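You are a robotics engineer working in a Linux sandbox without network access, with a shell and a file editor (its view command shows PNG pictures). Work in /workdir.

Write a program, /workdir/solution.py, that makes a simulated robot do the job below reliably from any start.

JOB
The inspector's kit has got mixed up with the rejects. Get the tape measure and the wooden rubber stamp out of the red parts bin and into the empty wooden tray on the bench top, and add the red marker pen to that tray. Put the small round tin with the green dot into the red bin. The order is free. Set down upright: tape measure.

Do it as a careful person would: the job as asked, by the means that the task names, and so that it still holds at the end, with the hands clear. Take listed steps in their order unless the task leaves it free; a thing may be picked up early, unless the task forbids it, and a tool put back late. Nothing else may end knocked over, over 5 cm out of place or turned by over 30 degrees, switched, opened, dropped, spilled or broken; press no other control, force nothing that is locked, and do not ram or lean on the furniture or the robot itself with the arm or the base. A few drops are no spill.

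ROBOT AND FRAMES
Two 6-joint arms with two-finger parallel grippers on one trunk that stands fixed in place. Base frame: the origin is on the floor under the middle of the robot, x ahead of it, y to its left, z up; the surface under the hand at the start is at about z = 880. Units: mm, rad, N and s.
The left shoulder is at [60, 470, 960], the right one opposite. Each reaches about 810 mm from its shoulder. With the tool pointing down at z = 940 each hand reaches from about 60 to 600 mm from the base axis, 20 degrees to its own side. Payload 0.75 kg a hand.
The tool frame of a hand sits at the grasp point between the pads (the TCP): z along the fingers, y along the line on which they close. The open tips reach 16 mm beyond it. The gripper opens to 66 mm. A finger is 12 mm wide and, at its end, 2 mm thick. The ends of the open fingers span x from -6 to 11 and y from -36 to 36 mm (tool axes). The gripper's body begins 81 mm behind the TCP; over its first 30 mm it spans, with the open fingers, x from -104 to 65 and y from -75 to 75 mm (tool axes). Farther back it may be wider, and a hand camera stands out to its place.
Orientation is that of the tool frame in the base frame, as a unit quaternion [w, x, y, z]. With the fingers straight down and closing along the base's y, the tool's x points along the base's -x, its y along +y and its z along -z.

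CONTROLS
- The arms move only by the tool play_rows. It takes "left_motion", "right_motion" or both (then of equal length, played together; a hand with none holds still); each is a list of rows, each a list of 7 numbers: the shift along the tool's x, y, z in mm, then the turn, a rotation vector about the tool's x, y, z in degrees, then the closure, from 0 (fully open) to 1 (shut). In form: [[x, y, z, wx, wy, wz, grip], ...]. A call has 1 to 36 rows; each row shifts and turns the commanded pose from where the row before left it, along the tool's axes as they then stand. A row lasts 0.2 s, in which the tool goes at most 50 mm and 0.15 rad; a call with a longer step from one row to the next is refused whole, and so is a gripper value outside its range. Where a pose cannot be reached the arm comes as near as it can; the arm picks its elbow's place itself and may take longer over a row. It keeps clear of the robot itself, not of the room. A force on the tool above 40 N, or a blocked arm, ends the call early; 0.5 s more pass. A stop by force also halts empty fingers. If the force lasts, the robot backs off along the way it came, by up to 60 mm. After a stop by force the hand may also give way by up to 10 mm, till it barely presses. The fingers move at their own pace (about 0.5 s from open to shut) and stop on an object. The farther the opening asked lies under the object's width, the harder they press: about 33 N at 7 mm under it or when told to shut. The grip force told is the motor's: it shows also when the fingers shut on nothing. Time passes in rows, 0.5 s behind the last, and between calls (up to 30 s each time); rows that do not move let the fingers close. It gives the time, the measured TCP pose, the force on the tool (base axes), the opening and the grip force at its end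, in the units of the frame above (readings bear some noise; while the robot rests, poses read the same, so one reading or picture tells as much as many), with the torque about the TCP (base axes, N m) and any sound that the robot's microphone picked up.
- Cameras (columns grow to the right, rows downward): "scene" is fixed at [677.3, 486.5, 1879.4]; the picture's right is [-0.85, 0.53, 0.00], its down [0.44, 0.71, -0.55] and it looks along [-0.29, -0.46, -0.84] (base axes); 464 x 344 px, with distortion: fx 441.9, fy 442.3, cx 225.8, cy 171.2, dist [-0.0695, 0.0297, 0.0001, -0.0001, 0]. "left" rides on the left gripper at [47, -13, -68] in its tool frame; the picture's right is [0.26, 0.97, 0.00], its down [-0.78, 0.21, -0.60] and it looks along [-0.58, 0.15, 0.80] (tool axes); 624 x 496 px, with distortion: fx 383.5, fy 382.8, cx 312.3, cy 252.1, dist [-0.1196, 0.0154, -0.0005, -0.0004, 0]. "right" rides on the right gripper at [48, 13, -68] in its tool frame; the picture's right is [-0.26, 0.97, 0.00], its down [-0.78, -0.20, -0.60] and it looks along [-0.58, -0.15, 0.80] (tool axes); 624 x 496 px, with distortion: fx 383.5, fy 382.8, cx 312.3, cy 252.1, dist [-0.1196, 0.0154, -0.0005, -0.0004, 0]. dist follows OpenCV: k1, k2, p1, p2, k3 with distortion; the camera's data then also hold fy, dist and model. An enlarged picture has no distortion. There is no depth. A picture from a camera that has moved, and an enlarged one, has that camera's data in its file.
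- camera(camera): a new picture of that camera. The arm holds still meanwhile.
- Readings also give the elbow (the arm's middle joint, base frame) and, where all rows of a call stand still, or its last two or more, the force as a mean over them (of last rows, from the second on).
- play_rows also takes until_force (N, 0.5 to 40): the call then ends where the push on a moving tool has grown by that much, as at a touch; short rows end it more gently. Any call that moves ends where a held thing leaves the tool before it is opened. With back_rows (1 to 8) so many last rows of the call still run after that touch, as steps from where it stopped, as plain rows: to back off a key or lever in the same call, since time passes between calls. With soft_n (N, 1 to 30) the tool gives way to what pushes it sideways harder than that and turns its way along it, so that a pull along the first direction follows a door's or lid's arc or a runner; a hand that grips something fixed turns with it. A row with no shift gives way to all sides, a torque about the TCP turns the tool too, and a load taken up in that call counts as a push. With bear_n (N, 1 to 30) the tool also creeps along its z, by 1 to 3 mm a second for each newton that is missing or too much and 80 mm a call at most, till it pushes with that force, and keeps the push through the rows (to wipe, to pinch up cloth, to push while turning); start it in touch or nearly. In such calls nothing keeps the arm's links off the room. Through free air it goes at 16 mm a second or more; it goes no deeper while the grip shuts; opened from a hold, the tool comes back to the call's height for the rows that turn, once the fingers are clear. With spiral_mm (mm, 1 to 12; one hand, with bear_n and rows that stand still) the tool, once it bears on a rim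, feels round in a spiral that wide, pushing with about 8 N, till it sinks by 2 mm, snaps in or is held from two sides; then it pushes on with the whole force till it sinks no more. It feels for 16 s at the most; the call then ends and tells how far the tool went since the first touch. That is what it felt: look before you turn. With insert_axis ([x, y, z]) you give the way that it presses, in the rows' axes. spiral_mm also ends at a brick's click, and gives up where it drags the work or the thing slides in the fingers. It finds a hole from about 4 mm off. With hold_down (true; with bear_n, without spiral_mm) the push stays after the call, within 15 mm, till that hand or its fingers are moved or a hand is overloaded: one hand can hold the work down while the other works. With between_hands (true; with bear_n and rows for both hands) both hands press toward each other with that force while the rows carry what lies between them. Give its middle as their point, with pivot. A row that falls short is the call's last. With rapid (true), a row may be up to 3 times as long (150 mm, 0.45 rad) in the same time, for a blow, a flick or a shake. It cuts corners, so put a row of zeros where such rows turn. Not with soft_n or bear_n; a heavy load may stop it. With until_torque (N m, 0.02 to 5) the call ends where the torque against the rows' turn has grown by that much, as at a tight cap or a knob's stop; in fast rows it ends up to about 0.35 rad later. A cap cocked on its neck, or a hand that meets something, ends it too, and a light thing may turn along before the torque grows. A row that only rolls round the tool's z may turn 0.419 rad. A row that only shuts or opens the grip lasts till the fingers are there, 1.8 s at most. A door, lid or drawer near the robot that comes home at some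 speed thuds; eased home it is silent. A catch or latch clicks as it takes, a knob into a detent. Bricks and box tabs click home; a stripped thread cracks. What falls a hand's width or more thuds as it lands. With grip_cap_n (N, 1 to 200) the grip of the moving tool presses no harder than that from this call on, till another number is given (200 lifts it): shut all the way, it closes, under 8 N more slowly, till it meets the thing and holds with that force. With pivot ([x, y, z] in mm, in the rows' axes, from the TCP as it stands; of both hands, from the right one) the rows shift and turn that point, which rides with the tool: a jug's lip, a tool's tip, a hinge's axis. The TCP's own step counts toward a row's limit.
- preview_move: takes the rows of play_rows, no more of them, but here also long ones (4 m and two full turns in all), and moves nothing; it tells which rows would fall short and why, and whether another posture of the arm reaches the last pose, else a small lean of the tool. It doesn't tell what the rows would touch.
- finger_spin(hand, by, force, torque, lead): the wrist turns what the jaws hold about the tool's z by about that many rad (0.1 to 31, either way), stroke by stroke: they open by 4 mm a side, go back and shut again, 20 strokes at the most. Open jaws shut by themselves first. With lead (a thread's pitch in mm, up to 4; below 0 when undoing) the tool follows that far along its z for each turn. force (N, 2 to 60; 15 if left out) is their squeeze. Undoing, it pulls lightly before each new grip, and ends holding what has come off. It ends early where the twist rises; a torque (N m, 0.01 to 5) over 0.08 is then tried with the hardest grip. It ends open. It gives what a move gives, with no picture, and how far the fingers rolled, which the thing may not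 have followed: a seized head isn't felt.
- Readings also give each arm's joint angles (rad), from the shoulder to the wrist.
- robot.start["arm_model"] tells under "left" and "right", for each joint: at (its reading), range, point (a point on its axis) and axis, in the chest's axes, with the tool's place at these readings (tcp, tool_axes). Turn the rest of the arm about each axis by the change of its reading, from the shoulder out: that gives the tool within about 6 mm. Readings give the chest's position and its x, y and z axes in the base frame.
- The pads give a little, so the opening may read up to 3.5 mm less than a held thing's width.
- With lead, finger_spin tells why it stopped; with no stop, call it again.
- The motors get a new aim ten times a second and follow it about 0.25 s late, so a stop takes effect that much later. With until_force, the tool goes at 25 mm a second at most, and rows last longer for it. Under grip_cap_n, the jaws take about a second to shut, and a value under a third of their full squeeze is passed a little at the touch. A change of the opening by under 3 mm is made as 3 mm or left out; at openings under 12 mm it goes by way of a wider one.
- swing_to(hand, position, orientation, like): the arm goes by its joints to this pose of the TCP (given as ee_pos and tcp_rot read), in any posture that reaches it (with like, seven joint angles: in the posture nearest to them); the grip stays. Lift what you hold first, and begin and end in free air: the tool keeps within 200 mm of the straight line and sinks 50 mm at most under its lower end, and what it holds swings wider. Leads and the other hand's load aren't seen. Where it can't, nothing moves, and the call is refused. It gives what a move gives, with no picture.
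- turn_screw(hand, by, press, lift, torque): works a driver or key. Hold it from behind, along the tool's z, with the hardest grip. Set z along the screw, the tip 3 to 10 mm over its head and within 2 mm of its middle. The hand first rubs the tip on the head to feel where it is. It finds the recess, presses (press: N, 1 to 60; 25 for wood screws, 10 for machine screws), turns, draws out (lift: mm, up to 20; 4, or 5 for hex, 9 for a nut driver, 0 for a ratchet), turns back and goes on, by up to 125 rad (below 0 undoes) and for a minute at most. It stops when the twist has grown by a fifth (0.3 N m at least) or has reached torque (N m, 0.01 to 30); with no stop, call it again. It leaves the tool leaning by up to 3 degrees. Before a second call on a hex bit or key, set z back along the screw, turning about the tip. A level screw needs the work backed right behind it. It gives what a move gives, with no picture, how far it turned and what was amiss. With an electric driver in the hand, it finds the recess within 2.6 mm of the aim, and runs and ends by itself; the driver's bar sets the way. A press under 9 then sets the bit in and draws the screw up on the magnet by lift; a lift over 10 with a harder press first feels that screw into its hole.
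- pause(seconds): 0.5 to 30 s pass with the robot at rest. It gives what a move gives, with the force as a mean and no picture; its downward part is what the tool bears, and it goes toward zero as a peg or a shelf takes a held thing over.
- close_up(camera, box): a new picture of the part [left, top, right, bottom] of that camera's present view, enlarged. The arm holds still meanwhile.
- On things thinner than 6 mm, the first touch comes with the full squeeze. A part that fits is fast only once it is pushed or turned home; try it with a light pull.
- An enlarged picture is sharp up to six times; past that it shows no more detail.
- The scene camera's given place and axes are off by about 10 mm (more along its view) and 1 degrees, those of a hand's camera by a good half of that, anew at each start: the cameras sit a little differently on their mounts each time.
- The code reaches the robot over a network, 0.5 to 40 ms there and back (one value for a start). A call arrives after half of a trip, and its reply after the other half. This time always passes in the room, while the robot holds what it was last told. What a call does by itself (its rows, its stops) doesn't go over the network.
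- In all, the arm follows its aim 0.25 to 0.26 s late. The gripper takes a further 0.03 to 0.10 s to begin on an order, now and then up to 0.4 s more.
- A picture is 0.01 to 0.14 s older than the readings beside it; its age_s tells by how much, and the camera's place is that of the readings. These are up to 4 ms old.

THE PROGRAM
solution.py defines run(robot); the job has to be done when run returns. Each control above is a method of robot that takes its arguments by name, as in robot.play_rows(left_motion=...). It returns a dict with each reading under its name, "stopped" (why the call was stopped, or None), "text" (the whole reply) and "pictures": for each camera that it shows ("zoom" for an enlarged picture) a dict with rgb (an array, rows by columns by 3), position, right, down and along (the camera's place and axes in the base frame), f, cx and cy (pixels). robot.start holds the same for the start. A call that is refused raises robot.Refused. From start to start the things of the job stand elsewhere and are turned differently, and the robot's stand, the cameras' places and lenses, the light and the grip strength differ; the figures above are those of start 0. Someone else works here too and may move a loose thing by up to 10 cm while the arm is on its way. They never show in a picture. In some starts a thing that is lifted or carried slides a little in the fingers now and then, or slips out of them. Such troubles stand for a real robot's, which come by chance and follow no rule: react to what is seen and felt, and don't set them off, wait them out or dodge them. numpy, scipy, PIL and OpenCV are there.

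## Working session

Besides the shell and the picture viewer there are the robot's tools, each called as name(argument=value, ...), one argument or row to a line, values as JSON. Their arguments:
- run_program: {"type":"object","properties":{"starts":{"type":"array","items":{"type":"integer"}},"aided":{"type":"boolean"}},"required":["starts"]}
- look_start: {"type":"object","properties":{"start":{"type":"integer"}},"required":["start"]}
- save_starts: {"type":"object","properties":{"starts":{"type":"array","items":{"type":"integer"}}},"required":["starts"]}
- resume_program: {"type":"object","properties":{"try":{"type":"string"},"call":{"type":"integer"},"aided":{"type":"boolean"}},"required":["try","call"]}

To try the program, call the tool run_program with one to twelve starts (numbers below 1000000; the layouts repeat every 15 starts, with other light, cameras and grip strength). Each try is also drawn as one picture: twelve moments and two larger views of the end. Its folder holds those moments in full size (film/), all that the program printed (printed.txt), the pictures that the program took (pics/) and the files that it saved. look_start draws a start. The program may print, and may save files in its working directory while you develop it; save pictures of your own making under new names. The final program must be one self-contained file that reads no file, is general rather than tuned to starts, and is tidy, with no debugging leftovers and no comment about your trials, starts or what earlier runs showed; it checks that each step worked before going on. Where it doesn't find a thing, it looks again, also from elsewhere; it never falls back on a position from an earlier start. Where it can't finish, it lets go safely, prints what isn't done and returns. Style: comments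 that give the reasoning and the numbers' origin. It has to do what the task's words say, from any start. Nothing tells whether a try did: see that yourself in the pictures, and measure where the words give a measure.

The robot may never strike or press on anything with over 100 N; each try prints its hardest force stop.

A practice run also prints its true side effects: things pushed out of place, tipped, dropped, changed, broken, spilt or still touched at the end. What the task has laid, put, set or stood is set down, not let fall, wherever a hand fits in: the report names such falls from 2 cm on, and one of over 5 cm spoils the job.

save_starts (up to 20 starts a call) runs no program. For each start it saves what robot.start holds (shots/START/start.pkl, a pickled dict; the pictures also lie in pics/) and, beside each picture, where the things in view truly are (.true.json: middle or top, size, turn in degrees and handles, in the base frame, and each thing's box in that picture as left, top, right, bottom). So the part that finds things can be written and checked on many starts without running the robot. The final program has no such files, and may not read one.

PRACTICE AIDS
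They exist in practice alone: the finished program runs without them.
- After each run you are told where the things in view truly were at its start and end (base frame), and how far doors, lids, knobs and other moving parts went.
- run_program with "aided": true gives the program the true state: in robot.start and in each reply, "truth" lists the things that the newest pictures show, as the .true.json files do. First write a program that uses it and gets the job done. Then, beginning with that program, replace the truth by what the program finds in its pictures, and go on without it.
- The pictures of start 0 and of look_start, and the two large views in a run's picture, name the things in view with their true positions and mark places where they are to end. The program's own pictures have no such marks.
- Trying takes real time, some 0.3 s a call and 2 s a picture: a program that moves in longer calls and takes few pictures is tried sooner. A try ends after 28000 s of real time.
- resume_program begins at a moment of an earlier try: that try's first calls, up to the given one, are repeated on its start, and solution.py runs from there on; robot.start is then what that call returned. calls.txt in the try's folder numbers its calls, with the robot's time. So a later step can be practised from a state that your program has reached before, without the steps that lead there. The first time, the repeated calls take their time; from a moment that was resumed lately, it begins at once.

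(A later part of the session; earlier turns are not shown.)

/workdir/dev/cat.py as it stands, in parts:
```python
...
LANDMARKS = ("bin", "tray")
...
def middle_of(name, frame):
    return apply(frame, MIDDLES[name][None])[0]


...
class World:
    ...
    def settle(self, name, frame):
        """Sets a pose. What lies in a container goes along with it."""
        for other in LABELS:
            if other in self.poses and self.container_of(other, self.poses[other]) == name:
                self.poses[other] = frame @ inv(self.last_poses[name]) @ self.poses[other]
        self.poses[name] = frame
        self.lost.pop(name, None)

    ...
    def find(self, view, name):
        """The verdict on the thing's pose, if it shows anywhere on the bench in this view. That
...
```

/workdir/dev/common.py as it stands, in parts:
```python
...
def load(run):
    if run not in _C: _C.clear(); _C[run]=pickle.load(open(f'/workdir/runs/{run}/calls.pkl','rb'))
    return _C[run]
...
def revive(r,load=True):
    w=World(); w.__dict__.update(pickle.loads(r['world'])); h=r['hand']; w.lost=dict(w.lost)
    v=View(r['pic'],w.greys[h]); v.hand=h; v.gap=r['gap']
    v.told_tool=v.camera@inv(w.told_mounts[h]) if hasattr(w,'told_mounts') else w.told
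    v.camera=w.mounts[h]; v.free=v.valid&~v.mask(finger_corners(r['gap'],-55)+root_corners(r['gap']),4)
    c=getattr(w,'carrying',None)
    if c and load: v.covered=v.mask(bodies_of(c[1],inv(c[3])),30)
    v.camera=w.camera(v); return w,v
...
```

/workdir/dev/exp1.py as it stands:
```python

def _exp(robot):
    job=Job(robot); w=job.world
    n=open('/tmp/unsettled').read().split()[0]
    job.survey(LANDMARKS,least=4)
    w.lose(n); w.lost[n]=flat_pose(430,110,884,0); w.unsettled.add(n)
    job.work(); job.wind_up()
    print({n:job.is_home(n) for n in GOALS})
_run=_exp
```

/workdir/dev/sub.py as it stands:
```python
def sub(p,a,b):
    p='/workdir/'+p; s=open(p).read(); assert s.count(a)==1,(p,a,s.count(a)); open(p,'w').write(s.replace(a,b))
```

```bash
cd /workdir && cat runs/030_start222/trace.txt | cut -c1-200 | head -120
```

```text
[1]    TRUTH tape [380.0, 70.0, 917.0] -90.0 1 884.0
[1]    TRUTH stamp [364.0, -99.0, 904.0] 10.0 91 888.0
[1]    TRUTH pen [403.0, -149.0, 899.0] -159.0 47 885.0
[1]    TRUTH tin [438.0, 367.0, 887.0] 128.0 0 880.0
[1]    TRUTH bin [420.0, 70.0, 942.0] -90.0 0 880.0
[1]    TRUTH tray [405.0, -111.0, 893.0] 92.0 0 880.0
[2] move left [ 373.5  -33.4 1150. ] yaw13 lean10 side-33 err [-0.1  0.7  0.6] 0.4deg calls 2 gap 66.0 F [ 10. -16.   8.]
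[3] move left [ 320.  430. 1150.] yaw-75 lean0 side0 err [ 0.2  0.7 -0.1] 1.0deg calls 1 gap 66.0 F [ 9. -3.  5.]
[4] landmarks bin [426.9  68.7] 2
[4] landmarks bin [426.9  68.7] 2
[4] look left [ 316.2  424.9 1150.3] yaw-75 lean2 side-2 gap 66.0 n=1 med=0.00 bin [426.9  68.7] 2 NO tray
[5] move right [ 320. -450. 1150.] yaw75 lean0 side0 err [-1.1 -0.7  2. ] 0.5deg calls 1 gap 65.5 F [12. -0. 10.]
[6] landmarks bin [416.6  65.5] 1 tray [ 403.9 -114.4] 3
[6] look right [ 326.3 -456.8 1150.5] yaw75 lean-1 side-2 gap 65.5 n=1 med=0.00 bin [416.6  65.5] 1 tray [ 403.9 -114.4] 3
[6]    sight pen [ 402.8 -154.3  898. ] -160 tilt 0 q2.49 s0.85 FOUND q2.46
[6]    missing stamp
[6]    missing tape
[6]    missing tin
[7] move left [ 336.6   85.5 1150.3] yaw-0 lean4 side-6 err [-4.3 -1.5  2.8] 0.5deg calls 1 gap 66.0 F [-9. 13. -9.]
[8] move left [ 336.6   85.5 1135. ] yaw-0 lean2 side-3 err [-1.2 -1.1 -0.8] 0.4deg calls 1 gap 66.0 F [-8. 10. -7.]
[9] look left [ 339.8   84.1 1135.1] yaw-0 lean3 side-3 gap 66.0 n=1 med=0.00 bin [417.3  67.9] 0 tray [ 403.6 -112.9] 2
[9]    sight pen [ 400.6 -153.4  898. ] -158 tilt 0 q2.65 s0.30 
[9]    sight stamp [381.5  72.5 923. ] 97 tilt 0 q0.99 s1.00 FOUND q1.05
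[9]    missing tape
[9]    sight tin [435.5 367.5 887. ] 0 tilt 0 q1.97 s0.74 FOUND q1.97
[10] move left [ 339.8   84.1 1150. ] yaw-0 lean5 side-6 err [ 1.5 -0.4 -1.7] 0.4deg calls 1 gap 66.0 F [ 12. -16.  10.]
[11] move left [ 320.  430. 1150.] yaw-75 lean0 side0 err [ 1.7  1.5 -1.6] 0.6deg calls 1 gap 66.0 F [11. -3.  6.]
[13] move right [ 323.6 -132.9 1150. ] yaw0 lean0 side-0 err [1.3 0.2 0.7] 0.2deg calls 2 gap 65.5 F [-15. -18. -18.]
[14] move right [ 323.6 -132.9 1135. ] yaw0 lean0 side0 err [0.5 0.2 0.9] 0.4deg calls 1 gap 65.5 F [16. 19. 14.]
[15] look right [ 318.4 -132.6 1136.9] yaw-1 lean-0 side-0 gap 65.5 n=1 med=0.00 bin [418.2  68.9] 0 tray [ 403.5 -111.8] 2
[15]    sight pen [ 399.2 -151.9  898. ] -158 tilt 0 q2.50 s0.95 
[15]    missing tape
[16] move right [ 318.4 -132.6 1150. ] yaw-1 lean-0 side-0 err [-0.6 -0.1 -0.6] 0.4deg calls 1 gap 65.5 F [-14. -17. -18.]
[17] move right [ 320. -450. 1150.] yaw75 lean0 side0 err [ 1.1 -2.3  1.7] 1.1deg calls 1 gap 65.5 F [11.  2.  8.]
[19] move left [ 350.   130.  1148.5] yaw-0 lean-0 side-0 err [-0.3 -0.4  0.8] 0.3deg calls 2 gap 66.0 F [-13.  14. -12.]
[20] move left [ 350.  130. 1135.] yaw0 lean0 side0 err [ 0.4 -0.9 -1.1] 0.4deg calls 1 gap 66.0 F [ 16. -20.  14.]
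[21] look left [ 350.5  129.2 1133.9] yaw-0 lean-0 side-0 gap 66.0 n=1 med=0.00 bin [418.4  69. ] 0 tray [ 403.4 -111.7] 2
[21]    sight tin [437.5 368.5 887. ] 0 tilt 0 q1.98 s0.52 
[21]    sight stamp [389.5  65.  923. ] 88 tilt 0 q0.98 s1.00 FOUND q1.10
[21]    missing tape
[22] move left [ 350.5  129.2 1150. ] yaw-0 lean-0 side-0 err [0.2 0.2 0.3] 0.4deg calls 1 gap 66.0 F [-14.  18. -17.]
[23] move left [ 320.  430. 1150.] yaw-75 lean0 side0 err [ 0.4  1.6 -0.7] 0.7deg calls 1 gap 66.0 F [11. -3.  7.]
[24] look left [ 320.5  431.8 1149.4] yaw-75 lean0 side-1 gap 66.0 n=1 med=0.00 bin [418.7  69. ] 0 tray [ 403.5 -111.9] 2
[24]    sight tin [437.5 367.5 887. ] 0 tilt 0 q1.79 s1.00 
[24]    missing tape
[25] move right [ 320. -450. 1150.] yaw75 lean0 side0 err [-1.8  0.2  1.2] 0.1deg calls 1 gap 65.5 F [-1. -1. -4.]
[26] look right [ 318.3 -449.8 1151. ] yaw75 lean0 side-0 gap 65.5 n=1 med=0.00 bin [418.8  69.1] 0 tray [ 403.8 -111.7] 2
[26]    sight pen [ 404.4 -150.2  898. ] -161 tilt 0 q2.24 s0.89 
[26]    missing tape
[27] move left [ 338.8   89.1 1149.4] yaw-0 lean4 side-5 err [-2.2 -2.9  3.6] 0.7deg calls 1 gap 66.0 F [-8. 12. -8.]
[28] move left [ 338.8   89.1 1135. ] yaw-0 lean2 side-2 err [-1.1 -0.2 -3.3] 0.3deg calls 1 gap 66.0 F [ 4. -8.  9.]
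[29] look left [ 337.8   89.  1131.5] yaw-0 lean1 side-2 gap 66.0 n=1 med=0.00 bin [418.8  69.1] 0 tray [ 403.8 -111.8] 2
[29]    sight pen [ 402.  -152.1  898. ] -160 tilt 0 q2.55 s0.37 
[29]    sight stamp [384.  68. 923.] 72 tilt 0 q1.02 s1.00 FOUND q1.14
[29]    sight tin [436.5 368.5 887. ] 0 tilt 0 q1.88 s0.54 
[29]    missing tape
[30] move left [ 337.8   89.  1150. ] yaw-0 lean4 side-5 err [0.2 0.3 0.2] 0.4deg calls 1 gap 66.0 F [ 4. -6. -1.]
[31] move left [ 320.  430. 1150.] yaw-75 lean0 side0 err [-0.5  1.7 -1.5] 0.4deg calls 1 gap 66.0 F [11. -3.  7.]
[33] move right [ 323.8 -131.8 1151. ] yaw-0 lean0 side0 err [ 0.5  1.1 -0. ] 0.3deg calls 2 gap 65.5 F [ -2.  -2. -10.]
[34] move right [ 323.8 -131.8 1135. ] yaw0 lean0 side0 err [0.3 0.2 0.5] 0.1deg calls 1 gap 65.5 F [16. 19. 15.]
[35] look right [ 324.1 -131.5 1135.6] yaw0 lean-0 side0 gap 65.5 n=1 med=0.00 bin [418.7  69.1] 0 tray [ 403.7 -111.8] 2
[35]    sight pen [ 402.1 -151.2  898. ] -158 tilt 0 q2.53 s0.95 
[35]    sight stamp [ 362.2 -101.5  904. ] 12 tilt 90 q0.65 s0.53 FOUND q1.10
[35]    missing tape
[36] move right [ 324.1 -131.5 1150. ] yaw0 lean-0 side0 err [-0.6 -0.3 -0.2] 0.3deg calls 1 gap 65.5 F [-16. -17. -18.]
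[37] move right [ 320. -450. 1150.] yaw75 lean0 side0 err [-0.9 -3.3  1.1] 0.8deg calls 1 gap 65.5 F [13.  2.  8.]
[38] move left [ 330.   300.  1148.5] yaw-0 lean-10 side-0 err [-1.1 -0.4  0.8] 0.1deg calls 1 gap 66.0 F [-10.   8. -10.]
[39] move left [ 330.  300. 1140.] yaw0 lean-10 side0 err [-0.1 -1.2  0.8] 0.2deg calls 1 gap 66.0 F [13. -8. 10.]
[40] look left [ 329.9  298.8 1140.7] yaw0 lean-10 side-0 gap 66.0 n=1 med=0.00 bin [418.9  69. ] 0 tray [ 403.8 -111.8] 2
[40]    sight tin [437.5 366.5 887. ] 0 tilt 0 q1.89 s1.00 
[40]    missing tape
[41] move left [ 329.9  298.8 1150. ] yaw0 lean-10 side-0 err [ 0.3  0.5 -1.6] 0.2deg calls 1 gap 66.0 F [-10.   6. -11.]
[42] move left [ 320.  430. 1150.] yaw-75 lean0 side0 err [0.5 0.7 1.3] 0.3deg calls 1 gap 66.0 F [11. -4.  8.]
[43] move right [ 330.  -300.  1151.1] yaw0 lean-10 side0 err [-1.7  1.6 -0.6] 0.4deg calls 1 gap 65.5 F [-12.  -8. -12.]
[44] move right [ 330. -300. 1140.] yaw0 lean-10 side0 err [-0.   0.8  2.3] 0.1deg calls 1 gap 65.5 F [14.  9. 11.]
[45] look right [ 330.3 -298.3 1142. ] yaw0 lean-10 side-0 gap 65.5 n=1 med=0.00 bin [419.8  69.5] 0 tray [ 404.6 -110.7] 2
[45]    sight pen [ 404.3 -151.4  898. ] -160 tilt 0 q2.46 s0.36 
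[45]    sight stamp [ 362.6 -101.   904. ] 13 tilt 90 q1.12 s0.73 FOUND q1.08
[45]    missing tape
[46] move right [ 330.3 -298.3 1150. ] yaw0 lean-10 side-0 err [-0.4 -0.5 -1.4] 0.0deg calls 1 gap 65.5 F [-12.  -6. -13.]
[47] move right [ 320. -450. 1150.] yaw75 lean0 side0 err [ 1.8 -1.6 -0.1] 0.4deg calls 1 gap 65.5 F [12.  2. 11.]
[48] move left [ 400.   300.  1151.4] yaw90 lean-10 side-0 err [-1.3 -1.  -0.5] 0.4deg calls 1 gap 66.0 F [-13.   6. -12.]
[49] move left [ 400.  300. 1140.] yaw90 lean-10 side0 err [ 0.4 -0.4  0.5] 0.2deg calls 1 gap 66.0 F [15. -8. 11.]
[50] look left [ 400.4  299.6 1140.5] yaw90 lean-10 side0 gap 66.0 n=1 med=0.00 bin [419.8  69.5] 0 tray [ 404.6 -110.7] 2
[50]    sight tin [437.5 365.5 887. ] 0 tilt 0 q1.45 s1.00 
[50]    missing tape
[51] move left [ 400.4  299.6 1150. ] yaw90 lean-10 side0 err [-0.4  0.5 -0.2] 0.4deg calls 1 gap 66.0 F [-14.   4. -12.]
[52] move left [ 320.  430. 1150.] yaw-75 lean0 side0 err [ 0.6  0.5 -0.2] 0.5deg calls 1 gap 66.0 F [ 9. -4.  4.]
[53] move right [ 400.  -300.  1149.9] yaw-90 lean-10 side0 err [-2.5  1.9 -1. ] 0.5deg calls 1 gap 65.5 F [-12.  -5.  -9.]
[54] move right [ 400. -300. 1140.] yaw-90 lean-10 side0 err [0.3 0.9 1.6] 0.1deg calls 1 gap 65.5 F [16.  7. 12.]
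[55] look right [ 400.3 -299.1 1141.6] yaw-90 lean-10 side-0 gap 65.5 n=1 med=0.00 bin [419.8  69.5] 0 tray [ 404.6 -110.7] 2
[55]    missing tape
[56] move right [ 400.3 -299.1 1150. ] yaw-90 lean-10 side-0 err [ 0.8  0.1 -1.6] 0.1deg calls 1 gap 65.5 F [-15.  -5. -14.]
[57] move right [ 320. -450. 1150.] yaw75 lean0 side0 err [-0.  -1.6  1.7] 0.3deg calls 1 gap 65.5 F [11.  2.  9.]
[58] move left [ 400.   150.  1149.8] yaw-89 lean-2 side9 err [-1.2 -1.7  4.2] 0.7deg calls 1 gap 66.0 F [-14.  17. -16.]
[59] move left [ 400.  150. 1140.] yaw-90 lean-3 side7 err [-0.6 -0.5  0.1] 0.2deg calls 1 gap 66.0 F [-3.  1.  1.]
[60] look left [ 399.7  149.4 1139.9] yaw-90 lean-3 side7 gap 66.0 n=1 med=0.00 bin [420.1  69.9] 0 tray [ 404.9 -111.1] 2
[60]    sight pen [ 401.4 -153.5  898. ] -158 tilt 0 q2.40 s0.95 
[60]    sight tape [379.2  68.5 917.5] -89 tilt 0 q2.41 s1.00 FOUND q2.44
[60] === PICK stamp right cost 5 z60 spot [ 377.  -107.5  904. ]
[61] move left [ 399.7  149.4 1150. ] yaw-89 lean-2 side9 err [ 1.1 -0.1 -0.9] 0.4deg calls 1 gap 66.0 F [ 8. -6.  1.]
[62] move left [ 320.  430. 1150.] yaw-75 lean0 side0 err [-3.5  0.  -5.2] 0.6deg calls 1 gap 66.0 F [10. -3.  7.]
[63] move right [ 367.6 -121.8 1151.6] yaw-78 lean10 side13 err [-4.5  3.7 -1.2] 0.9deg calls 1 gap 65.5 F [-14. -22. -19.]
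[64] move right [ 367.6 -121.8  970.7] yaw-77 lean20 side0 err [ 1.5 -1.4  1.8] 0.9deg calls 1 gap 65.5 F [3. 4. 6.]
[65] look right [ 368.3 -124.1  973.4] yaw-78 lean20 side0 gap 65.5 n=1 med=0.00 bin [420.9  70.6] 0 tray [ 406.4 -110.5] 2
[65] SETBACK home_in the rubber stamp is not where it was
[66] move right [ 368.3 -124.1 1135. ] yaw-78 lean13 side10 err [-1.8  1.5 -3.9] 0.9deg calls 1 gap 65.5 F [ 3.  3. -4.]
[67] move right [ 275.6  -82.9 1135. ] yaw0 lean0 side0 err [-1.   1.   1.6] 0.4deg calls 1 gap 65.5 F [ 8. 11.  3.]
[68] look right [ 274.8  -81.7 1136.6] yaw-0 lean0 side0 gap 65.5 n=1 med=0.00 bin [420.5  70. ] 0 tray [ 407.1 -110.6] 2
[68]    sight pen [ 405.3 -150.8  898. ] -158 tilt 0 q2.50 s0.91 
[68]    sight tape [383.7  70.6 917.5] -91 tilt 0 q1.29 s0.25 
[68]    sight stamp [ 366.8 -105.1  904. ] 9 tilt 90 q0.62 s1.00 FOUND q0.94
[68] === PICK stamp right cost 12 z60 spot [373.5 -95.8 904. ]
[69] move right [ 369.6 -122.8 1136.6] yaw99 lean5 side-0 err [ 2.  -1.7  0.3] 0.1deg calls 1 gap 65.5 F [-19. -18. -17.]
[71] move right [ 369.6 -122.8  970.3] yaw99 lean5 side0 err [-0.6  0.3 -1.7] 0.3deg calls 2 gap 65.5 F [3. 3. 7.]
[72] look right [ 369.8 -122.   968.9] yaw99 lean5 side-0 gap 65.5 n=1 med=0.00 bin [421.2  70.3] 0 tray [ 407.4 -110.5] 2
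[72]    sight stamp [ 366.6 -100.   904. ] 9 tilt 90 q1.40 s1.00 FOUND q1.40
[73] opening right 50.0 -> 49.7 0.0
[74] move right [ 369.5 -117.8  929.3] yaw99 lean5 side0 err [ 1.4 -1.2 -0.1] 0.3deg calls 1 gap 49.7 F [2. 4. 5.]
[75] move right [ 369.5 -117.8  915.3] yaw99 lean5 side-0 err [ 1.4 -1.1  0.1] 0.3deg calls 1 gap 49.7 F [3. 2. 6.]
```

View /workdir/runs/030_start222/film.png

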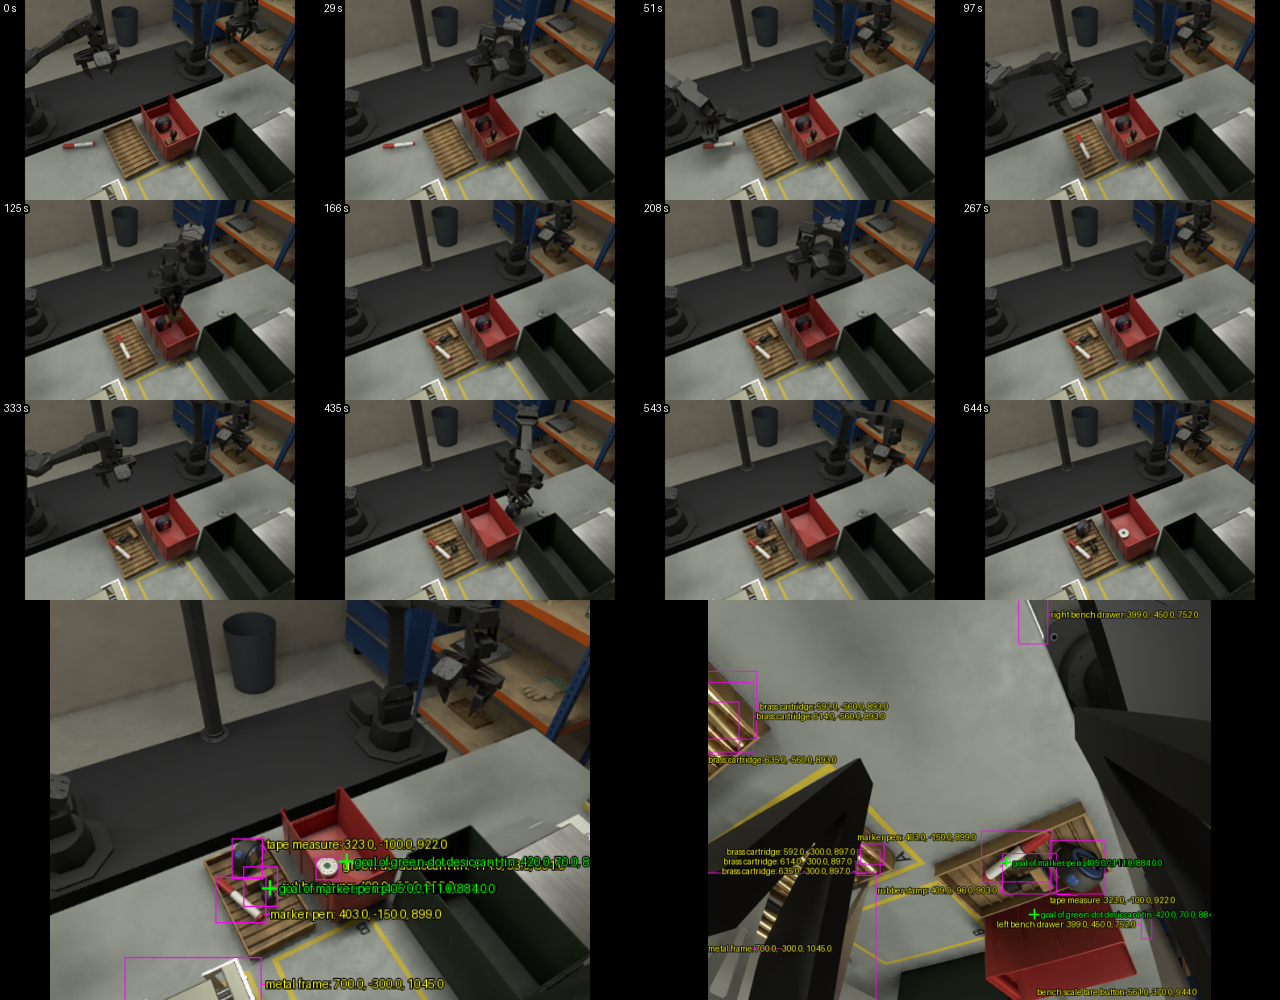

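```bash
cd /workdir && sed -n 120,220p runs/030_start222/trace.txt | cut -c1-180 | grep -v "move " ; ls dev ds | head -120; cat dev/e10.py dev/e11.py dev/ds.py
```

```text
[76] look right [ 371.  -118.9  915.5] yaw99 lean5 side-0 gap 49.7 n=1 med=0.00 bin [420.9  70.3] 0 tray [ 407.3 -110.6] 2
[76]    sight stamp [ 366.8 -100.1  904. ] 10 tilt 90 q1.50 s1.00 FOUND q1.48
[77]    TRUTH stamp [364.0, -99.0, 904.0] 10.0 91 887.0
[77]    TRUTH pen [403.0, -149.0, 899.0] -159.0 48 885.0
[77]    TRUTH tray [405.0, -110.0, 893.0] 92.0 0 880.0
[77] opening right 0 -> 26.7 29.1
[78]    TRUTH stamp [363.0, -99.0, 924.0] 10.0 91 908.0 | held-model [-3.  3.  1.] tilt 89 gap 26.7
[78] === PUT right
[79]    TRUTH stamp [362.0, -98.0, 969.0] 10.0 91 952.0 | held-model [-4.  3.  1.] tilt 90 gap 26.7
[80]    TRUTH stamp [409.0, -96.0, 971.0] 94.0 91 955.0 | held-model [-4. -1.  1.] tilt 90 gap 26.7
[81]    TRUTH stamp [409.0, -95.0, 953.0] 93.0 92 936.0 | held-model [-4. -1.  1.] tilt 90 gap 26.7
[82] look right [430.7 -93.9 963.3] yaw-178 lean5 side0 gap 26.7 n=1 med=0.00 bin [420.7  70.4] 0 tray [ 407.  -110.9] 2
[83]    TRUTH stamp [409.0, -95.0, 932.0] 93.0 92 916.0 | held-model [-4. -1.  0.] tilt 90 gap 26.7
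[84]    TRUTH stamp [408.0, -96.0, 928.0] 93.0 92 912.0 | held-model [-4. -1.  0.] tilt 90 gap 26.7
[85]    TRUTH stamp [409.0, -95.0, 927.0] 93.0 91 911.0 | held-model [-4. -1.  0.] tilt 90 gap 26.7
[86]    TRUTH stamp [409.0, -95.0, 924.0] 93.0 91 908.0 | held-model [-4. -1.  0.] tilt 90 gap 26.7
[87]    TRUTH stamp [409.0, -95.0, 920.0] 93.0 91 904.0 | held-model [-4. -1.  0.] tilt 90 gap 26.7
[88]    TRUTH stamp [409.0, -95.0, 918.0] 93.0 91 902.0 | held-model [-4. -1.  1.] tilt 89 gap 26.7
[89]    TRUTH stamp [409.0, -95.0, 915.0] 93.0 91 899.0 | held-model [-4. -1.  1.] tilt 89 gap 26.7
[90]    TRUTH stamp [410.0, -94.0, 912.0] 93.0 91 896.0 | held-model [-4. -1.  1.] tilt 89 gap 26.7
[91]    TRUTH stamp [409.0, -95.0, 908.0] 93.0 91 892.0 | held-model [-4. -1.  1.] tilt 89 gap 26.7
[92]    TRUTH stamp [410.0, -94.0, 906.0] 93.0 91 890.0 | held-model [-4. -0.  1.] tilt 89 gap 26.7
[93]    TRUTH stamp [410.0, -95.0, 904.0] 93.0 92 887.0 | held-model [-4. -1.  1.] tilt 89 gap 26.7
[96]    TRUTH pen [403.0, -150.0, 899.0] -159.0 48 885.0
[96]    TRUTH tray [405.0, -111.0, 893.0] 92.0 0 880.0
[96] touch right err [ 0.9 -0.1 -1.1] 1.8deg
[97]    TRUTH stamp [409.0, -96.0, 903.0] 92.0 90 888.0
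[97] opening right 41.5 -> 41.6 0.1
[99] opening right 66.0 -> 65.5 0.0
[100] look right [431.6 -93.9 980.1] yaw-178 lean4 side-1 gap 65.5 n=1 med=0.00 bin [420.5  70.3] 0 tray [ 406.9 -111.1] 2
[100]    sight stamp [412.4 -96.8 904. ] 94 tilt 90 q1.12 s1.00 
[100] === PICK tape left cost 2 z35 spot [389.9 220.2 880. ]
[105] look left [384.1  75.4 983.1] yaw89 lean-5 side-0 gap 66.0 n=1 med=0.00 bin [420.8  70.4] 0 tray [ 407.1 -111. ] 2
[105]    sight tape [381.4  69.1 917.5] -88 tilt 0 q2.54 s1.00 
[106] opening left 58.0 -> 58.0 0.0
[110] look left [380.9  73.8 928.7] yaw92 lean-5 side0 gap 58.0 n=1 med=0.00 bin [420.8  70.4] 0 tray [ 407.1 -111. ] 2
[110]    sight tape [381.4  69.1 917.5] -91 tilt 0 q2.41 s0.97 
[111]    TRUTH tape [381.0, 70.0, 917.0] -90.0 0 884.0
[111] opening left 0 -> 31.7 29.2
[112]    TRUTH tape [380.0, 72.0, 935.0] -89.0 1 901.0 | held-model [-1.  1.  1.] tilt 1 gap 31.7
[112] === PUT left
[113]    TRUTH tape [380.0, 73.0, 1085.0] -89.0 1 1051.0 | held-model [-1.  1.  1.] tilt 1 gap 31.7
[114]    TRUTH tape [388.0, 221.0, 1082.0] -91.0 1 1048.0 | held-model [-1.  1.  1.] tilt 0 gap 31.7
[115]    TRUTH tape [391.0, 221.0, 965.0] -91.0 1 931.0 | held-model [-0.  0.  2.] tilt 0 gap 31.7
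[116] look left [391.1 225.5 975.6] yaw91 lean-5 side-0 gap 31.7 n=1 med=0.00 bin [420.8  70.4] 0 tray [ 407.1 -111. ] 2
[117]    TRUTH tape [389.0, 220.0, 942.0] -91.0 1 908.0 | held-model [-0.  1.  1.] tilt 0 gap 31.7
[118]    TRUTH tape [389.0, 220.0, 938.0] -91.0 1 905.0 | held-model [-1.  1.  1.] tilt 0 gap 31.7
[119]    TRUTH tape [389.0, 220.0, 934.0] -91.0 1 900.0 | held-model [-1.  1.  1.] tilt 0 gap 31.7
[120]    TRUTH tape [389.0, 220.0, 929.0] -91.0 1 896.0 | held-model [-0.  1.  1.] tilt 0 gap 31.7
[121]    TRUTH tape [389.0, 220.0, 926.0] -91.0 1 892.0 | held-model [-0.  1.  1.] tilt 0 gap 31.7
[122]    TRUTH tape [389.0, 220.0, 921.0] -91.0 1 887.0 | held-model [-0.  1.  1.] tilt 0 gap 31.7
[123]    TRUTH tape [389.0, 220.0, 918.0] -91.0 1 884.0 | held-model [0. 1. 2.] tilt 0 gap 31.7
[124]    TRUTH tape [389.0, 219.0, 914.0] -91.0 1 880.0 | held-model [-0.  1.  2.] tilt 0 gap 31.7
[125]    TRUTH tape [390.0, 219.0, 913.0] -91.0 1 880.0 | held-model [0. 1. 1.] tilt 0 gap 31.7
[126]    TRUTH tape [390.0, 218.0, 913.0] -91.0 0 880.0 | held-model [-1.  1.  1.] tilt 0 gap 31.5
[127] touch left err [ 0.1 -2.7 -1.4] 0.5deg
[128]    TRUTH tape [390.0, 219.0, 913.0] -91.0 1 880.0
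[128] opening left 48.0 -> 47.6 0.1
[130] opening left 66.0 -> 65.5 0.1
[131] look left [389.7 220.1 990.4] yaw89 lean-6 side-0 gap 65.5 n=1 med=0.00 bin [420.8  70.4] 0 tray [ 407.1 -111. ] 2
[131]    sight tape [390.3 218.3 913.5] -88 tilt 0 q2.43 s1.00 
[131]    sight tin [439.  367.5 887. ] 0 tilt 0 q1.90 s1.00 
[131] === PICK tape left cost 11 z35 spot [ 328.8 -105.7  889. ]
[135] look left [389.6 219.3 982.7] yaw-88 lean25 side1 gap 65.5 n=1 med=0.00 bin [420.5  70.7] 0 tray [ 406.9 -110.9] 2
[135]    sight tape [390.8 215.3 913.5] -94 tilt 0 q2.35 s0.61 
[137] look left [389.9 215.7 981. ] yaw-94 lean25 side-0 gap 65.5 n=1 med=0.00 bin [420.5  70.6] 0 tray [ 406.9 -110.9] 2
[137]    sight tape [388.8 215.3 913.5] -94 tilt 0 q2.39 s0.54 
[138] opening left 58.0 -> 57.5 0.0
[141] look left [389.  215.6 927.5] yaw-93 lean25 side-0 gap 57.5 n=1 med=0.00 bin [420.5  70.7] 0 tray [ 406.9 -110.9] 2
[141]    sight tape [387.8 216.3 913.5] -99 tilt 0 q2.17 s0.87 
[142]    TRUTH tape [388.0, 218.0, 914.0] -92.0 1 880.0
[142] opening left 0 -> 31.7 28.8
[143]    TRUTH tape [387.0, 218.0, 932.0] -93.0 0 899.0 | held-model [-0.  5. -1.] tilt 1 gap 31.7
[143] === PUT left
[144]    TRUTH tape [388.0, 221.0, 1091.0] -92.0 1 1058.0 | held-model [-1.  4. -1.] tilt 0 gap 31.7
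[145]    TRUTH tape [324.0, -107.0, 1089.0] -56.0 13 1048.0 | held-model [-4.  3. -3.] tilt 13 gap 31.7
dev:
__pycache__
a1.py
a10.py
a11.py
a2.py
a3.py
a4.py
a5.py
a6.py
a7.py
a8.py
a9.py
armrows.pkl
cat.py
common.py
ds.py
e1.py
e10.py
e11.py
e2.py
e2p.py
e2r.py
e3.py
e4.py
e5.py
e6.py
e7.py
e8.py
e9.py
exp1.py
exp2.py
fit_bin.py
fit_finger.py
fit_kin.py
fit_kin2.py
lib.py
obs.pkl
ov.py
ov2.py
poses.pkl
rel.py
res10.pkl
res_find.pkl
res_moved.pkl
res_old.pkl
res_track_find.pkl
res_track_neg.pkl
res_track_neg_find.pkl
sl.py
sub.py
t1.py
t10.py
t11.py
t12.py
t13.py
t14.py
t15.py
t16.py
t17.py
t18.py
t19.py
t2.py
t20.py
t21.py
t3.py
t30.py
t31.py
t32.py
t4.py
t40.py
t41.py
t42.py
t5.py
t50.py
t51.py
t52.py
t53.py
t6.py
t7.py
t8.py
t9.py
tr.sh
trace.py
vis.py
worlds.pkl

ds:
010_start0.pkl
010_start1.pkl
010_start10.pkl
010_start14.pkl
010_start2.pkl
010_start3.pkl
012_start15.pkl
012_start16.pkl
012_start17.pkl
012_start18.pkl
012_start19.pkl
012_start20.pkl
012_start26.pkl
012_start29.pkl
013_start16.pkl
013_start30.pkl
013_start31.pkl
013_start32.pkl
013_start33.pkl
013_start34.pkl
013_start35.pkl
013_start36.pkl
014_start16.pkl
014_start3.pkl
015_start0.pkl
015_start10.pkl
015_start11.pkl
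015_start12.pkl
015_start18.pkl
015_start31.pkl
015_start32.pkl
015_start4.pkl
"""tape: terms of the verdict at the true place (pos) and at the same place once it is empty or shifted (neg)"""
from common import *
import cat
from multiprocessing import Pool
cv2.setNumThreads(1)
old=Matcher.judge
def j(s,f): r=old(s,f); Matcher.last=s.means; return r
Matcher.judge=j
def one(f):
    R=pickle.load(open(f,'rb')); out=[]; rng=np.random.default_rng(0); n='tape'
    for r in R:
        w,v=revive(r); T=r['truth']
        if n not in T or not all(k in w.poses and k in T and np.linalg.norm(w.poses[k][:2,3]-T[k][0][:2])<15 for k in LANDMARKS): continue
        off=np.mean([w.poses[k][:2,3]-T[k][0][:2] for k in LANDMARKS],0); c=getattr(w,'carrying',None)
        if c and c[1]==n: continue
        f=true_frame(w,n,T[n])
        if f is None: continue
        f=pose(place=[*off,0])@f; w.poses[n]=f; w.lost={}
        tests=[('pos',w.resting(n,f@flat_pose(*rng.normal(0,2,2),0,rng.normal(0,0.05))))]
        for k in range(30):   # an empty place in the middle of the view
            p=v.at_height(v.centre+rng.uniform(-150,100,2),910); g=w.resting(n,flat_pose(p[0],p[1],880,rng.uniform(0,7)))
            if distance(g,f)>95 and distance(g,v.camera)<450 and w.is_possible(n,g) and -150<(inv(w.anchor)@g)[0,3]<100 and all(distance(g,x)>70 for k,x in w.poses.items() if k in LABELS): tests.append(('neg',g)); break
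        for kind,g in tests:
            if (v.mask(bodies_of(n,g))&v.free).sum()<50: continue
            share=w.matcher(v,n,[g],0).judge(g).share
            if share<0.25: continue
            vd=w.refine(v,n,g); a=np.degrees(yaw_of(vd.frame)-yaw_of(f))
            out.append((kind,r['run'],r['n'],w.container_of(n,g) or 'bench',round(distance(g,v.camera)),share,vd.quality,*Matcher.last[1:4],distance(vd.frame,f),abs((a+180)%360-180)))
    return out
if __name__=='__main__':
    with Pool(2) as P: res=sum(P.map(one,sorted(glob.glob(f'/workdir/ds/{sys.argv[1]}.pkl')),1),[])
    pickle.dump(res,open('res10.pkl','wb'))
    for where in ('bin','bench','tray'):
        for kind in ('pos','neg'):
            R=[r for r in res if r[0]==kind and r[3]==where]
            if not R: continue
            A=np.array([r[5:] for r in R]); pc=(1,5,25,50) if kind=='pos' else (50,90,97,100)
            print(where,kind,len(R),'pass',(A[:,1]>0.5).sum(),'edges',np.percentile(A[:,2],pc),'main',np.percentile(A[:,3],pc),'second',np.percentile(A[:,4],pc), *(['err',np.percentile(A[:,5],(50,90)),np.percentile(A[:,6],(50,90))] if kind=='pos' else []))
            for r in [r for r in R if (r[6]<0.5)==(kind=='pos') and r[5]>0.55][:8]: print('     ',r[1:5],np.array(r[5:]))
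"""find with the thing marked unsettled: which stance wins, against the truth"""
from common import *
import cat
from multiprocessing import Pool
cv2.setNumThreads(1)
N=sys.argv[1]; P_=float(sys.argv[3])
def one(f):
    R=pickle.load(open(f,'rb')); out=[]; rng=np.random.default_rng(0); n=N
    for r in R:
        T=r['truth']
        if n not in T: continue
        fallen=T[n][2]>60
        if not fallen and rng.random()>P_: continue
        w,v=revive(r); c=getattr(w,'carrying',None)
        if c or r['gap']<40 or not all(k in w.poses and k in T and np.linalg.norm(w.poses[k][:2,3]-T[k][0][:2])<15 for k in LANDMARKS): continue
        mid=np.array(T[n][0])+[*np.mean([w.poses[k][:2,3]-T[k][0][:2] for k in LANDMARKS],0),0]
        w.lose(n); w.lost.setdefault(n,np.eye(4)); w.unsettled={n} if len(sys.argv)<5 else set(); t0=time.time(); vd=w.find(v,n)
        px=v.project(mid); vis=bool(v.sample(v.free,px[None,None])[0,0]>0.9) and v.in_camera(mid)[2]>0
        out.append((r['run'],r['n'],fallen,vis,round(np.linalg.norm(mid-v.camera[:3,3])),vd.frame is not None,vd.frame is not None and vd.frame[2,2]<0.9,round(vd.quality,2),round(np.linalg.norm(middle_of(n,vd.frame)-mid)) if vd.frame is not None else -1,round(time.time()-t0,1)))
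    return out
if __name__=='__main__':
    with Pool(2) as P: res=sum(P.map(one,sorted(sum((glob.glob(f'/workdir/ds/{p}.pkl') for p in sys.argv[2].split(',')),[])),1),[])
    for fallen in (False,True):
        R=[r for r in res if r[2]==fallen]; F=[r for r in R if r[5]]
        false=[r for r in F if r[8]>35]; stance=[r for r in F if r[8]<=35 and r[6]!=fallen]; ok=[r for r in F if r[8]<=35 and r[6]==fallen]
        print('fallen' if fallen else 'standing',len(R),'centre in view',sum(r[3] for r in R),'ok',len(ok),'wrong stance',len(stance),'false',len(false),'q ok',np.percentile([r[7] for r in ok] or [0],(0,10,50)),'err',np.percentile([r[8] for r in ok] or [0],(50,90)),'t',np.mean([r[9] for r in R] or [0]).round(1))
        for r in false[:5]+stance[:6]+[r for r in R if r[3] and not r[5] and fallen][:5]: print('    ',*r)
"""labelled looks -> small pickles"""
import sys,glob,pickle,os; import numpy as np
TN={'tape':'tape','stamp':'stamp','pen':'marker','tin':'desiccant','bin':'reject bin','tray':'empty wooden'}
os.makedirs('/workdir/ds',exist_ok=True)
for d in sorted(sum((glob.glob(f'/workdir/runs/{a}*') for a in sys.argv[1:]),[])):
    C=pickle.load(open(d+'/calls.pkl','rb')); truth={}; out=[]
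    for i,(k,kw,r) in enumerate(C):
        if k=='world':
            n,h,gap,st=kw[0]; rep=C[i-1][2]
            out.append(dict(run=d.split('/')[-1],n=n,hand=h,gap=gap,world=st,pic=rep['pictures'][h],truth=dict(truth)))
        elif r and r.get('truth'):
            for t in r['truth']:
                for n,key in TN.items():
                    if key in t['name'] and 'centre' in t: truth[n]=(t['centre'],t['yaw'],t['tilt'],t['foot_top_z'])
    pickle.dump(out,open('/workdir/ds/'+d.split('/')[-1]+'.pkl','wb')); print(d.split('/')[-1],len(out),end='; ')
```

```bash
cd /workdir/dev && cat common.py && cat > e12.py <<'EOF'
"""first looks: forget tape and stamp, search in both orders, count false finds"""
from common import *
import cat
from multiprocessing import Pool
cv2.setNumThreads(1)
def one(f):
    R=pickle.load(open(f,'rb')); out=[]
    for r in R[:5]:
        T=r['truth']
        if not all(k in T for k in ('tape','stamp',*LANDMARKS)): continue
        w,v=revive(r)
        if getattr(w,'carrying',None) or not all(k in w.poses and np.linalg.norm(w.poses[k][:2,3]-T[k][0][:2])<20 for k in LANDMARKS): continue
        off=np.array([*(w.poses['bin'][:2,3]-T['bin'][0][:2]),0]); base={k:p for k,p in w.poses.items() if k not in('tape','stamp')}
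        row=[r['run'],r['n']]
        for order in (('stamp','tape'),('tape','stamp')):
            w.poses=dict(base); w.lost={}; w.unsettled=set(); res={}
            for n in order:
                vd=w.find(v,n)
                if vd.frame is not None: w.settle(n,vd.frame)
                res[n]=(-1,0) if vd.frame is None else (round(np.linalg.norm(middle_of(n,vd.frame)-off-T[n][0])),round(vd.quality,2))
            row+=[res['tape'],res['stamp']]
        out.append(row)
    return out
if __name__=='__main__':
    fs=sorted(sum((glob.glob(f'/workdir/ds/{p}.pkl') for p in sys.argv[1].split(',')),[]))
    with Pool(2) as P: res=sum(P.map(one,fs,1),[])
    print(len(res),'views')
    for k,t in ((2,'stamp first: tape'),(3,'stamp first: stamp'),(4,'tape first: tape'),(5,'tape first: stamp')):
        e=np.array([r[k][0] for r in res]); print(t,'missing',(e<0).sum(),'ok',((e>=0)&(e<=20)).sum(),'false',(e>20).sum())
    for r in res:
        if any(x[0]>20 for x in r[2:]): print(r)
EOF
ls ../ds | wc -l; ls ../ds | cut -c1-3 | sort | uniq -c
```

```text
import sys, pickle, time, glob
sys.path.insert(0,'/workdir/dev')
src=''.join(open(f).read() for f in sorted(glob.glob('/workdir/src/*.py')))
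src=src.replace("        # The containers and the tin's dot are told","        self.means = np.array([0, edges, main, second, seen[3] / (sizes[3] + 1)])\n        # The containers and the tin's dot are told").replace("        return best if best.quality","        self.best = best\n        return best if best.quality")
open('/workdir/dev/cat.py','w').write(src)
from cat import *
def grid(ims,n,scale=1,path='/workdir/viz/a.png'):
    H=max(i.shape[0] for i in ims);W=max(i.shape[1] for i in ims)
    ims=[np.pad(i,((0,H-i.shape[0]),(0,W-i.shape[1]),(0,0))) for i in ims]; ims+=[np.zeros_like(ims[0])]*(-len(ims)%n)
    g=np.vstack([np.hstack(ims[k:k+n]) for k in range(0,len(ims),n)])
    cv2.imwrite(path,cv2.resize(g,None,fx=scale,fy=scale,interpolation=cv2.INTER_AREA))
def bgr(v): return ((255*np.clip(v.rgb[:,:,::-1]/255.,0,1)**0.7).astype(np.uint8)*v.valid[...,None]).copy()
def draw(v,bodies,im=None,col=(0,255,0),spacing=3):
    if im is None: im=bgr(v)
    X,N=v.outline(bodies,spacing)
    for u in v.project(X): cv2.circle(im,tuple(np.round(u).astype(int)),0,col,-1)
    return im
def tr(r,name,key='centre'):
    for t in r['truth']:
        if name in t['name'] and key in t: return t
np.set_printoptions(suppress=True,linewidth=200,precision=2)
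_C={}
def load(run):
    if run not in _C: _C.clear(); _C[run]=pickle.load(open(f'/workdir/runs/{run}/calls.pkl','rb'))
    return _C[run]
def looks(run): return [kw[0][0] for k,kw,r in load(run) if k=='world']
def replay(run,n):
    """world and view just after look n"""
    C=load(run)
    for i,(k,kw,r) in enumerate(C):
        if k=='world' and kw[0][0]==n:
            _,h,gap,st=kw[0]; w=World.__new__(World); w.__dict__=pickle.loads(st); w.notes=[]; reply=C[i-1][2]
            v=View(reply['pictures'][h],w.greys[h]); v.hand=h; v.gap=gap; v.camera=w.mounts[h]; v.free=v.valid&~v.mask(finger_corners(gap,-55),4); v.camera=w.camera(v); v.reply=reply
            return w,v
def ev_img(v,e):
    a=list(e.values()); a=(a+a)[:2]
    return (np.dstack([a[1],a[0],a[0]])*v.free[...,None]*127+127).astype(np.uint8)

def records(pattern='*'):
    for f in sorted(glob.glob(f'/workdir/ds/{pattern}.pkl')): yield from pickle.load(open(f,'rb'))
def record(run,n): return [r for r in records(run) if r['n']==n][0]
def revive(r,load=True):
    w=World(); w.__dict__.update(pickle.loads(r['world'])); h=r['hand']; w.lost=dict(w.lost)
    v=View(r['pic'],w.greys[h]); v.hand=h; v.gap=r['gap']
    v.told_tool=v.camera@inv(w.told_mounts[h]) if hasattr(w,'told_mounts') else w.told
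    v.camera=w.mounts[h]; v.free=v.valid&~v.mask(finger_corners(r['gap'],-55)+root_corners(r['gap']),4)
    c=getattr(w,'carrying',None)
    if c and load: v.covered=v.mask(bodies_of(c[1],inv(c[3])),30)
    v.camera=w.camera(v); return w,v
def true_frame(w,name,t):
    c,yaw,tilt,fz=t
    if tilt>8 and name!='pen': return None
    f=flat_pose(c[0],c[1],880.,np.radians(yaw+90*(name in LANDMARKS))); f=w.resting(name,f)
    return f if abs(middle_of(name,f)[2]-c[2])<5 else None
69
      6 010
      8 012
      8 013
      2 014
      8 015
      8 016
     10 018
     10 026
      8 027
      1 029
```

```bash
cd /workdir/dev && time OMP_NUM_THREADS=1 timeout 570 python3 e12.py '016*,018*,026*,027*'
```

```text
141 views
stamp first: tape missing 101 ok 40 false 0
stamp first: stamp missing 100 ok 41 false 0
tape first: tape missing 101 ok 40 false 0
tape first: stamp missing 100 ok 41 false 0
real	5m49.601s
user	11m24.399s
sys	0m1.264s
```

```bash
cd /workdir/dev && OMP_NUM_THREADS=1 python3 ds.py 030 && OMP_NUM_THREADS=1 timeout 570 python3 e12.py '030*'
```

```text
030_start222 41; 4 views
stamp first: tape missing 4 ok 0 false 0
stamp first: stamp missing 1 ok 0 false 3
tape first: tape missing 2 ok 2 false 0
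tape first: stamp missing 3 ok 0 false 1
['030_start222', 9, (-1, 0), (176, np.float64(1.05)), (1, np.float64(1.91)), (-1, 0)]
['030_start222', 15, (-1, 0), (35, np.float64(0.8)), (-1, 0), (35, np.float64(0.8))]
['030_start222', 21, (-1, 0), (168, np.float64(1.1)), (2, np.float64(1.96)), (-1, 0)]
```

```bash
cd /workdir && PYTHONPATH=dev python3 -c "
from sub import sub
sub('src/50_plan.py', 'GOALS = {\"pen\": \"tray\", \"stamp\": \"tray\", \"tape\": \"tray\", \"tin\": \"bin\"}', '# They are searched for in this order: the tape measure\'s black case could pass for the stamp.\nGOALS = {\"pen\": \"tray\", \"tape\": \"tray\", \"stamp\": \"tray\", \"tin\": \"bin\"}')
" && ./mk.sh && cat dev/exp1.py >> solution.py; echo tin > /tmp/unsettled; sed -n 183,194p runs/027_start221/calls.txt; grep -n "STAGED" -B6 -A8 runs/027_start221/trace.txt | cut -c1-170
```

```text
1843 solution.py
183 328.9 s play_rows
184 330.4 s play_rows
185 330.4 s camera
186 331.9 s play_rows
187 333.4 s play_rows
188 336.3 s play_rows
189 338.9 s play_rows
190 340.9 s play_rows
191 342.0 s play_rows
192 344.5 s play_rows
193 345.8 s play_rows
194 350.3 s play_rows
262-[187] move left [446.2 280.9 924.6] yaw-45 lean15 side-0 err [-2.1  0.9 -5.6] 0.7deg calls 1 gap 49.3 F [  0.  -1. -10.]
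263-[187] === PUT left
264-[188]    TRUTH tin [446.0, 288.0, 1043.0] -27.0 1 1035.0 | held-model [1. 1. 0.] tilt 1 gap 49.3
265-[188] move left [ 444.1  281.7 1055.2] yaw-45 lean14 side-0 err [ 1.9  4.3 -0.5] 0.8deg calls 1 gap 49.3 F [ -2.  -1. -10.]
266-[189] TEXT heard: thud
267-[189]    TRUTH tin [419.0, 103.0, 891.0] 51.0 180 884.0 | held-model [  11.   58. -161.] tilt 1 gap 64.3
268:[190] STAGED DROP ['tin', 'across', 170]
269-[190] SETBACK reach the tin slipped out of the fingers
270-[191] opening left 16.0 -> 16.0 0.0
271-[192] move left [ 407.7   42.6 1129.4] yaw-89 lean22 side7 err [-4.6 -1.4  6.1] 1.1deg calls 1 gap 16.0 F [ -2.   2. -10.]
272-[193] opening left 66.0 -> 65.9 0.0
273-[194] move left [ 328.    63.6 1135. ] yaw-0 lean4 side-6 err [-0.2  2.2  5.3] 0.8deg calls 1 gap 65.9 F [-8. 13. -8.]
274-[195] look left [ 327.7   66.  1140.5] yaw-0 lean4 side-6 gap 65.9 n=1 med=0.00 bin [418.6  69.9] -0 tray [ 348. -192.] 55
275-[195]    sight tape [ 357.1 -133.4  922.5] -130 tilt 0 q1.94 s0.81 
276-[195]    missing tin
```

resume_program(
  try="027_start221",
  call=190,
  aided=true,
)

```text
start 221: the program ran to its end; ended at 468 s after 68 calls; force stops 0; side effects: spent tin was dropped, not set down; green-dot desiccant tin was let fall 14 cm into its place; picture: runs/031_start221/film.png
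truly, at the start (base frame, mm): tape measure middle [380.0, 70.0, 917.0], turned -90.0 degrees; wooden tray top [351.0, -192.0, 884.0], turned 146.0 degrees; rubber stamp middle [465.0, 70.0, 923.0], turned -90.0 degrees; marker pen middle [457.0, -427.0, 889.0], turned 97.0 degrees; green-dot desiccant tin middle [446.0, 283.0, 887.0], turned -27.0 degrees; empty wooden tray middle [351.0, -192.0, 893.0], turned 146.0 degrees; bench scale tare button middle [562.0, 370.0, 944.0], slid to -0.0 (shut 0.0, open 2.0); reject bin middle [420.0, 70.0, 942.0], turned -90.0 degrees; metal frame middle [700.0, -300.0, 1045.0], turned -90.0 degrees; brass cartridge middle [592.0, -300.0, 897.0], turned 3.0 degrees; brass cartridge middle [614.0, -300.0, 897.0], turned 3.0 degrees; left bench drawer middle [399.0, 450.0, 752.0], slid to 0.0 (shut 0.0, open 360.0)
truly, at the end (base frame, mm): tape measure middle [361.0, -133.0, 922.0], turned -124.0 degrees; wooden tray top [352.0, -191.0, 884.0], turned 146.0 degrees; rubber stamp middle [309.0, -198.0, 928.0], turned -125.0 degrees; marker pen middle [375.0, -197.0, 898.0], turned -125.0 degrees; green-dot desiccant tin middle [385.0, 103.0, 891.0], turned 51.0 degrees; reject bin top [414.0, 71.0, 884.0], turned -90.0 degrees; bench scale tare button middle [562.0, 370.0, 944.0], slid to -0.0 (shut 0.0, open 2.0); empty wooden tray middle [352.0, -191.0, 893.0], turned 146.0 degrees; brass cartridge middle [592.0, -300.0, 897.0], turned 3.0 degrees; brass cartridge middle [592.0, -560.0, 893.0], turned 3.0 degrees; brass cartridge middle [613.0, -560.0, 893.0], turned 3.0 degrees; right bench drawer middle [399.0, -450.0, 752.0], slid to 0.0 (shut 0.0, open 360.0); left bench drawer middle [399.0, 450.0, 752.0], slid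 to 0.0 (shut 0.0, open 360.0); metal frame middle [700.0, -300.0, 1045.0], turned -90.0 degrees; brass cartridge middle [614.0, -300.0, 897.0], turned 3.0 degrees; brass cartridge middle [635.0, -300.0, 897.0], turned 3.0 degrees
truly, parts that move: bench scale tare button slides from 0 (shut) to 2 (open) mm: -0 at the start, -0 to -0 on the way, -0 at the end; left bench drawer slides from 0 (shut) to 360 (open) mm: 0 at the start, 0 to 0 on the way, 0 at the end; right bench drawer slides from 0 (shut) to 360 (open) mm: 0 at the start, 0 to 0 on the way, 0 at the end
{'pen': True, 'tape': np.True_, 'stamp': True, 'tin': True}
```

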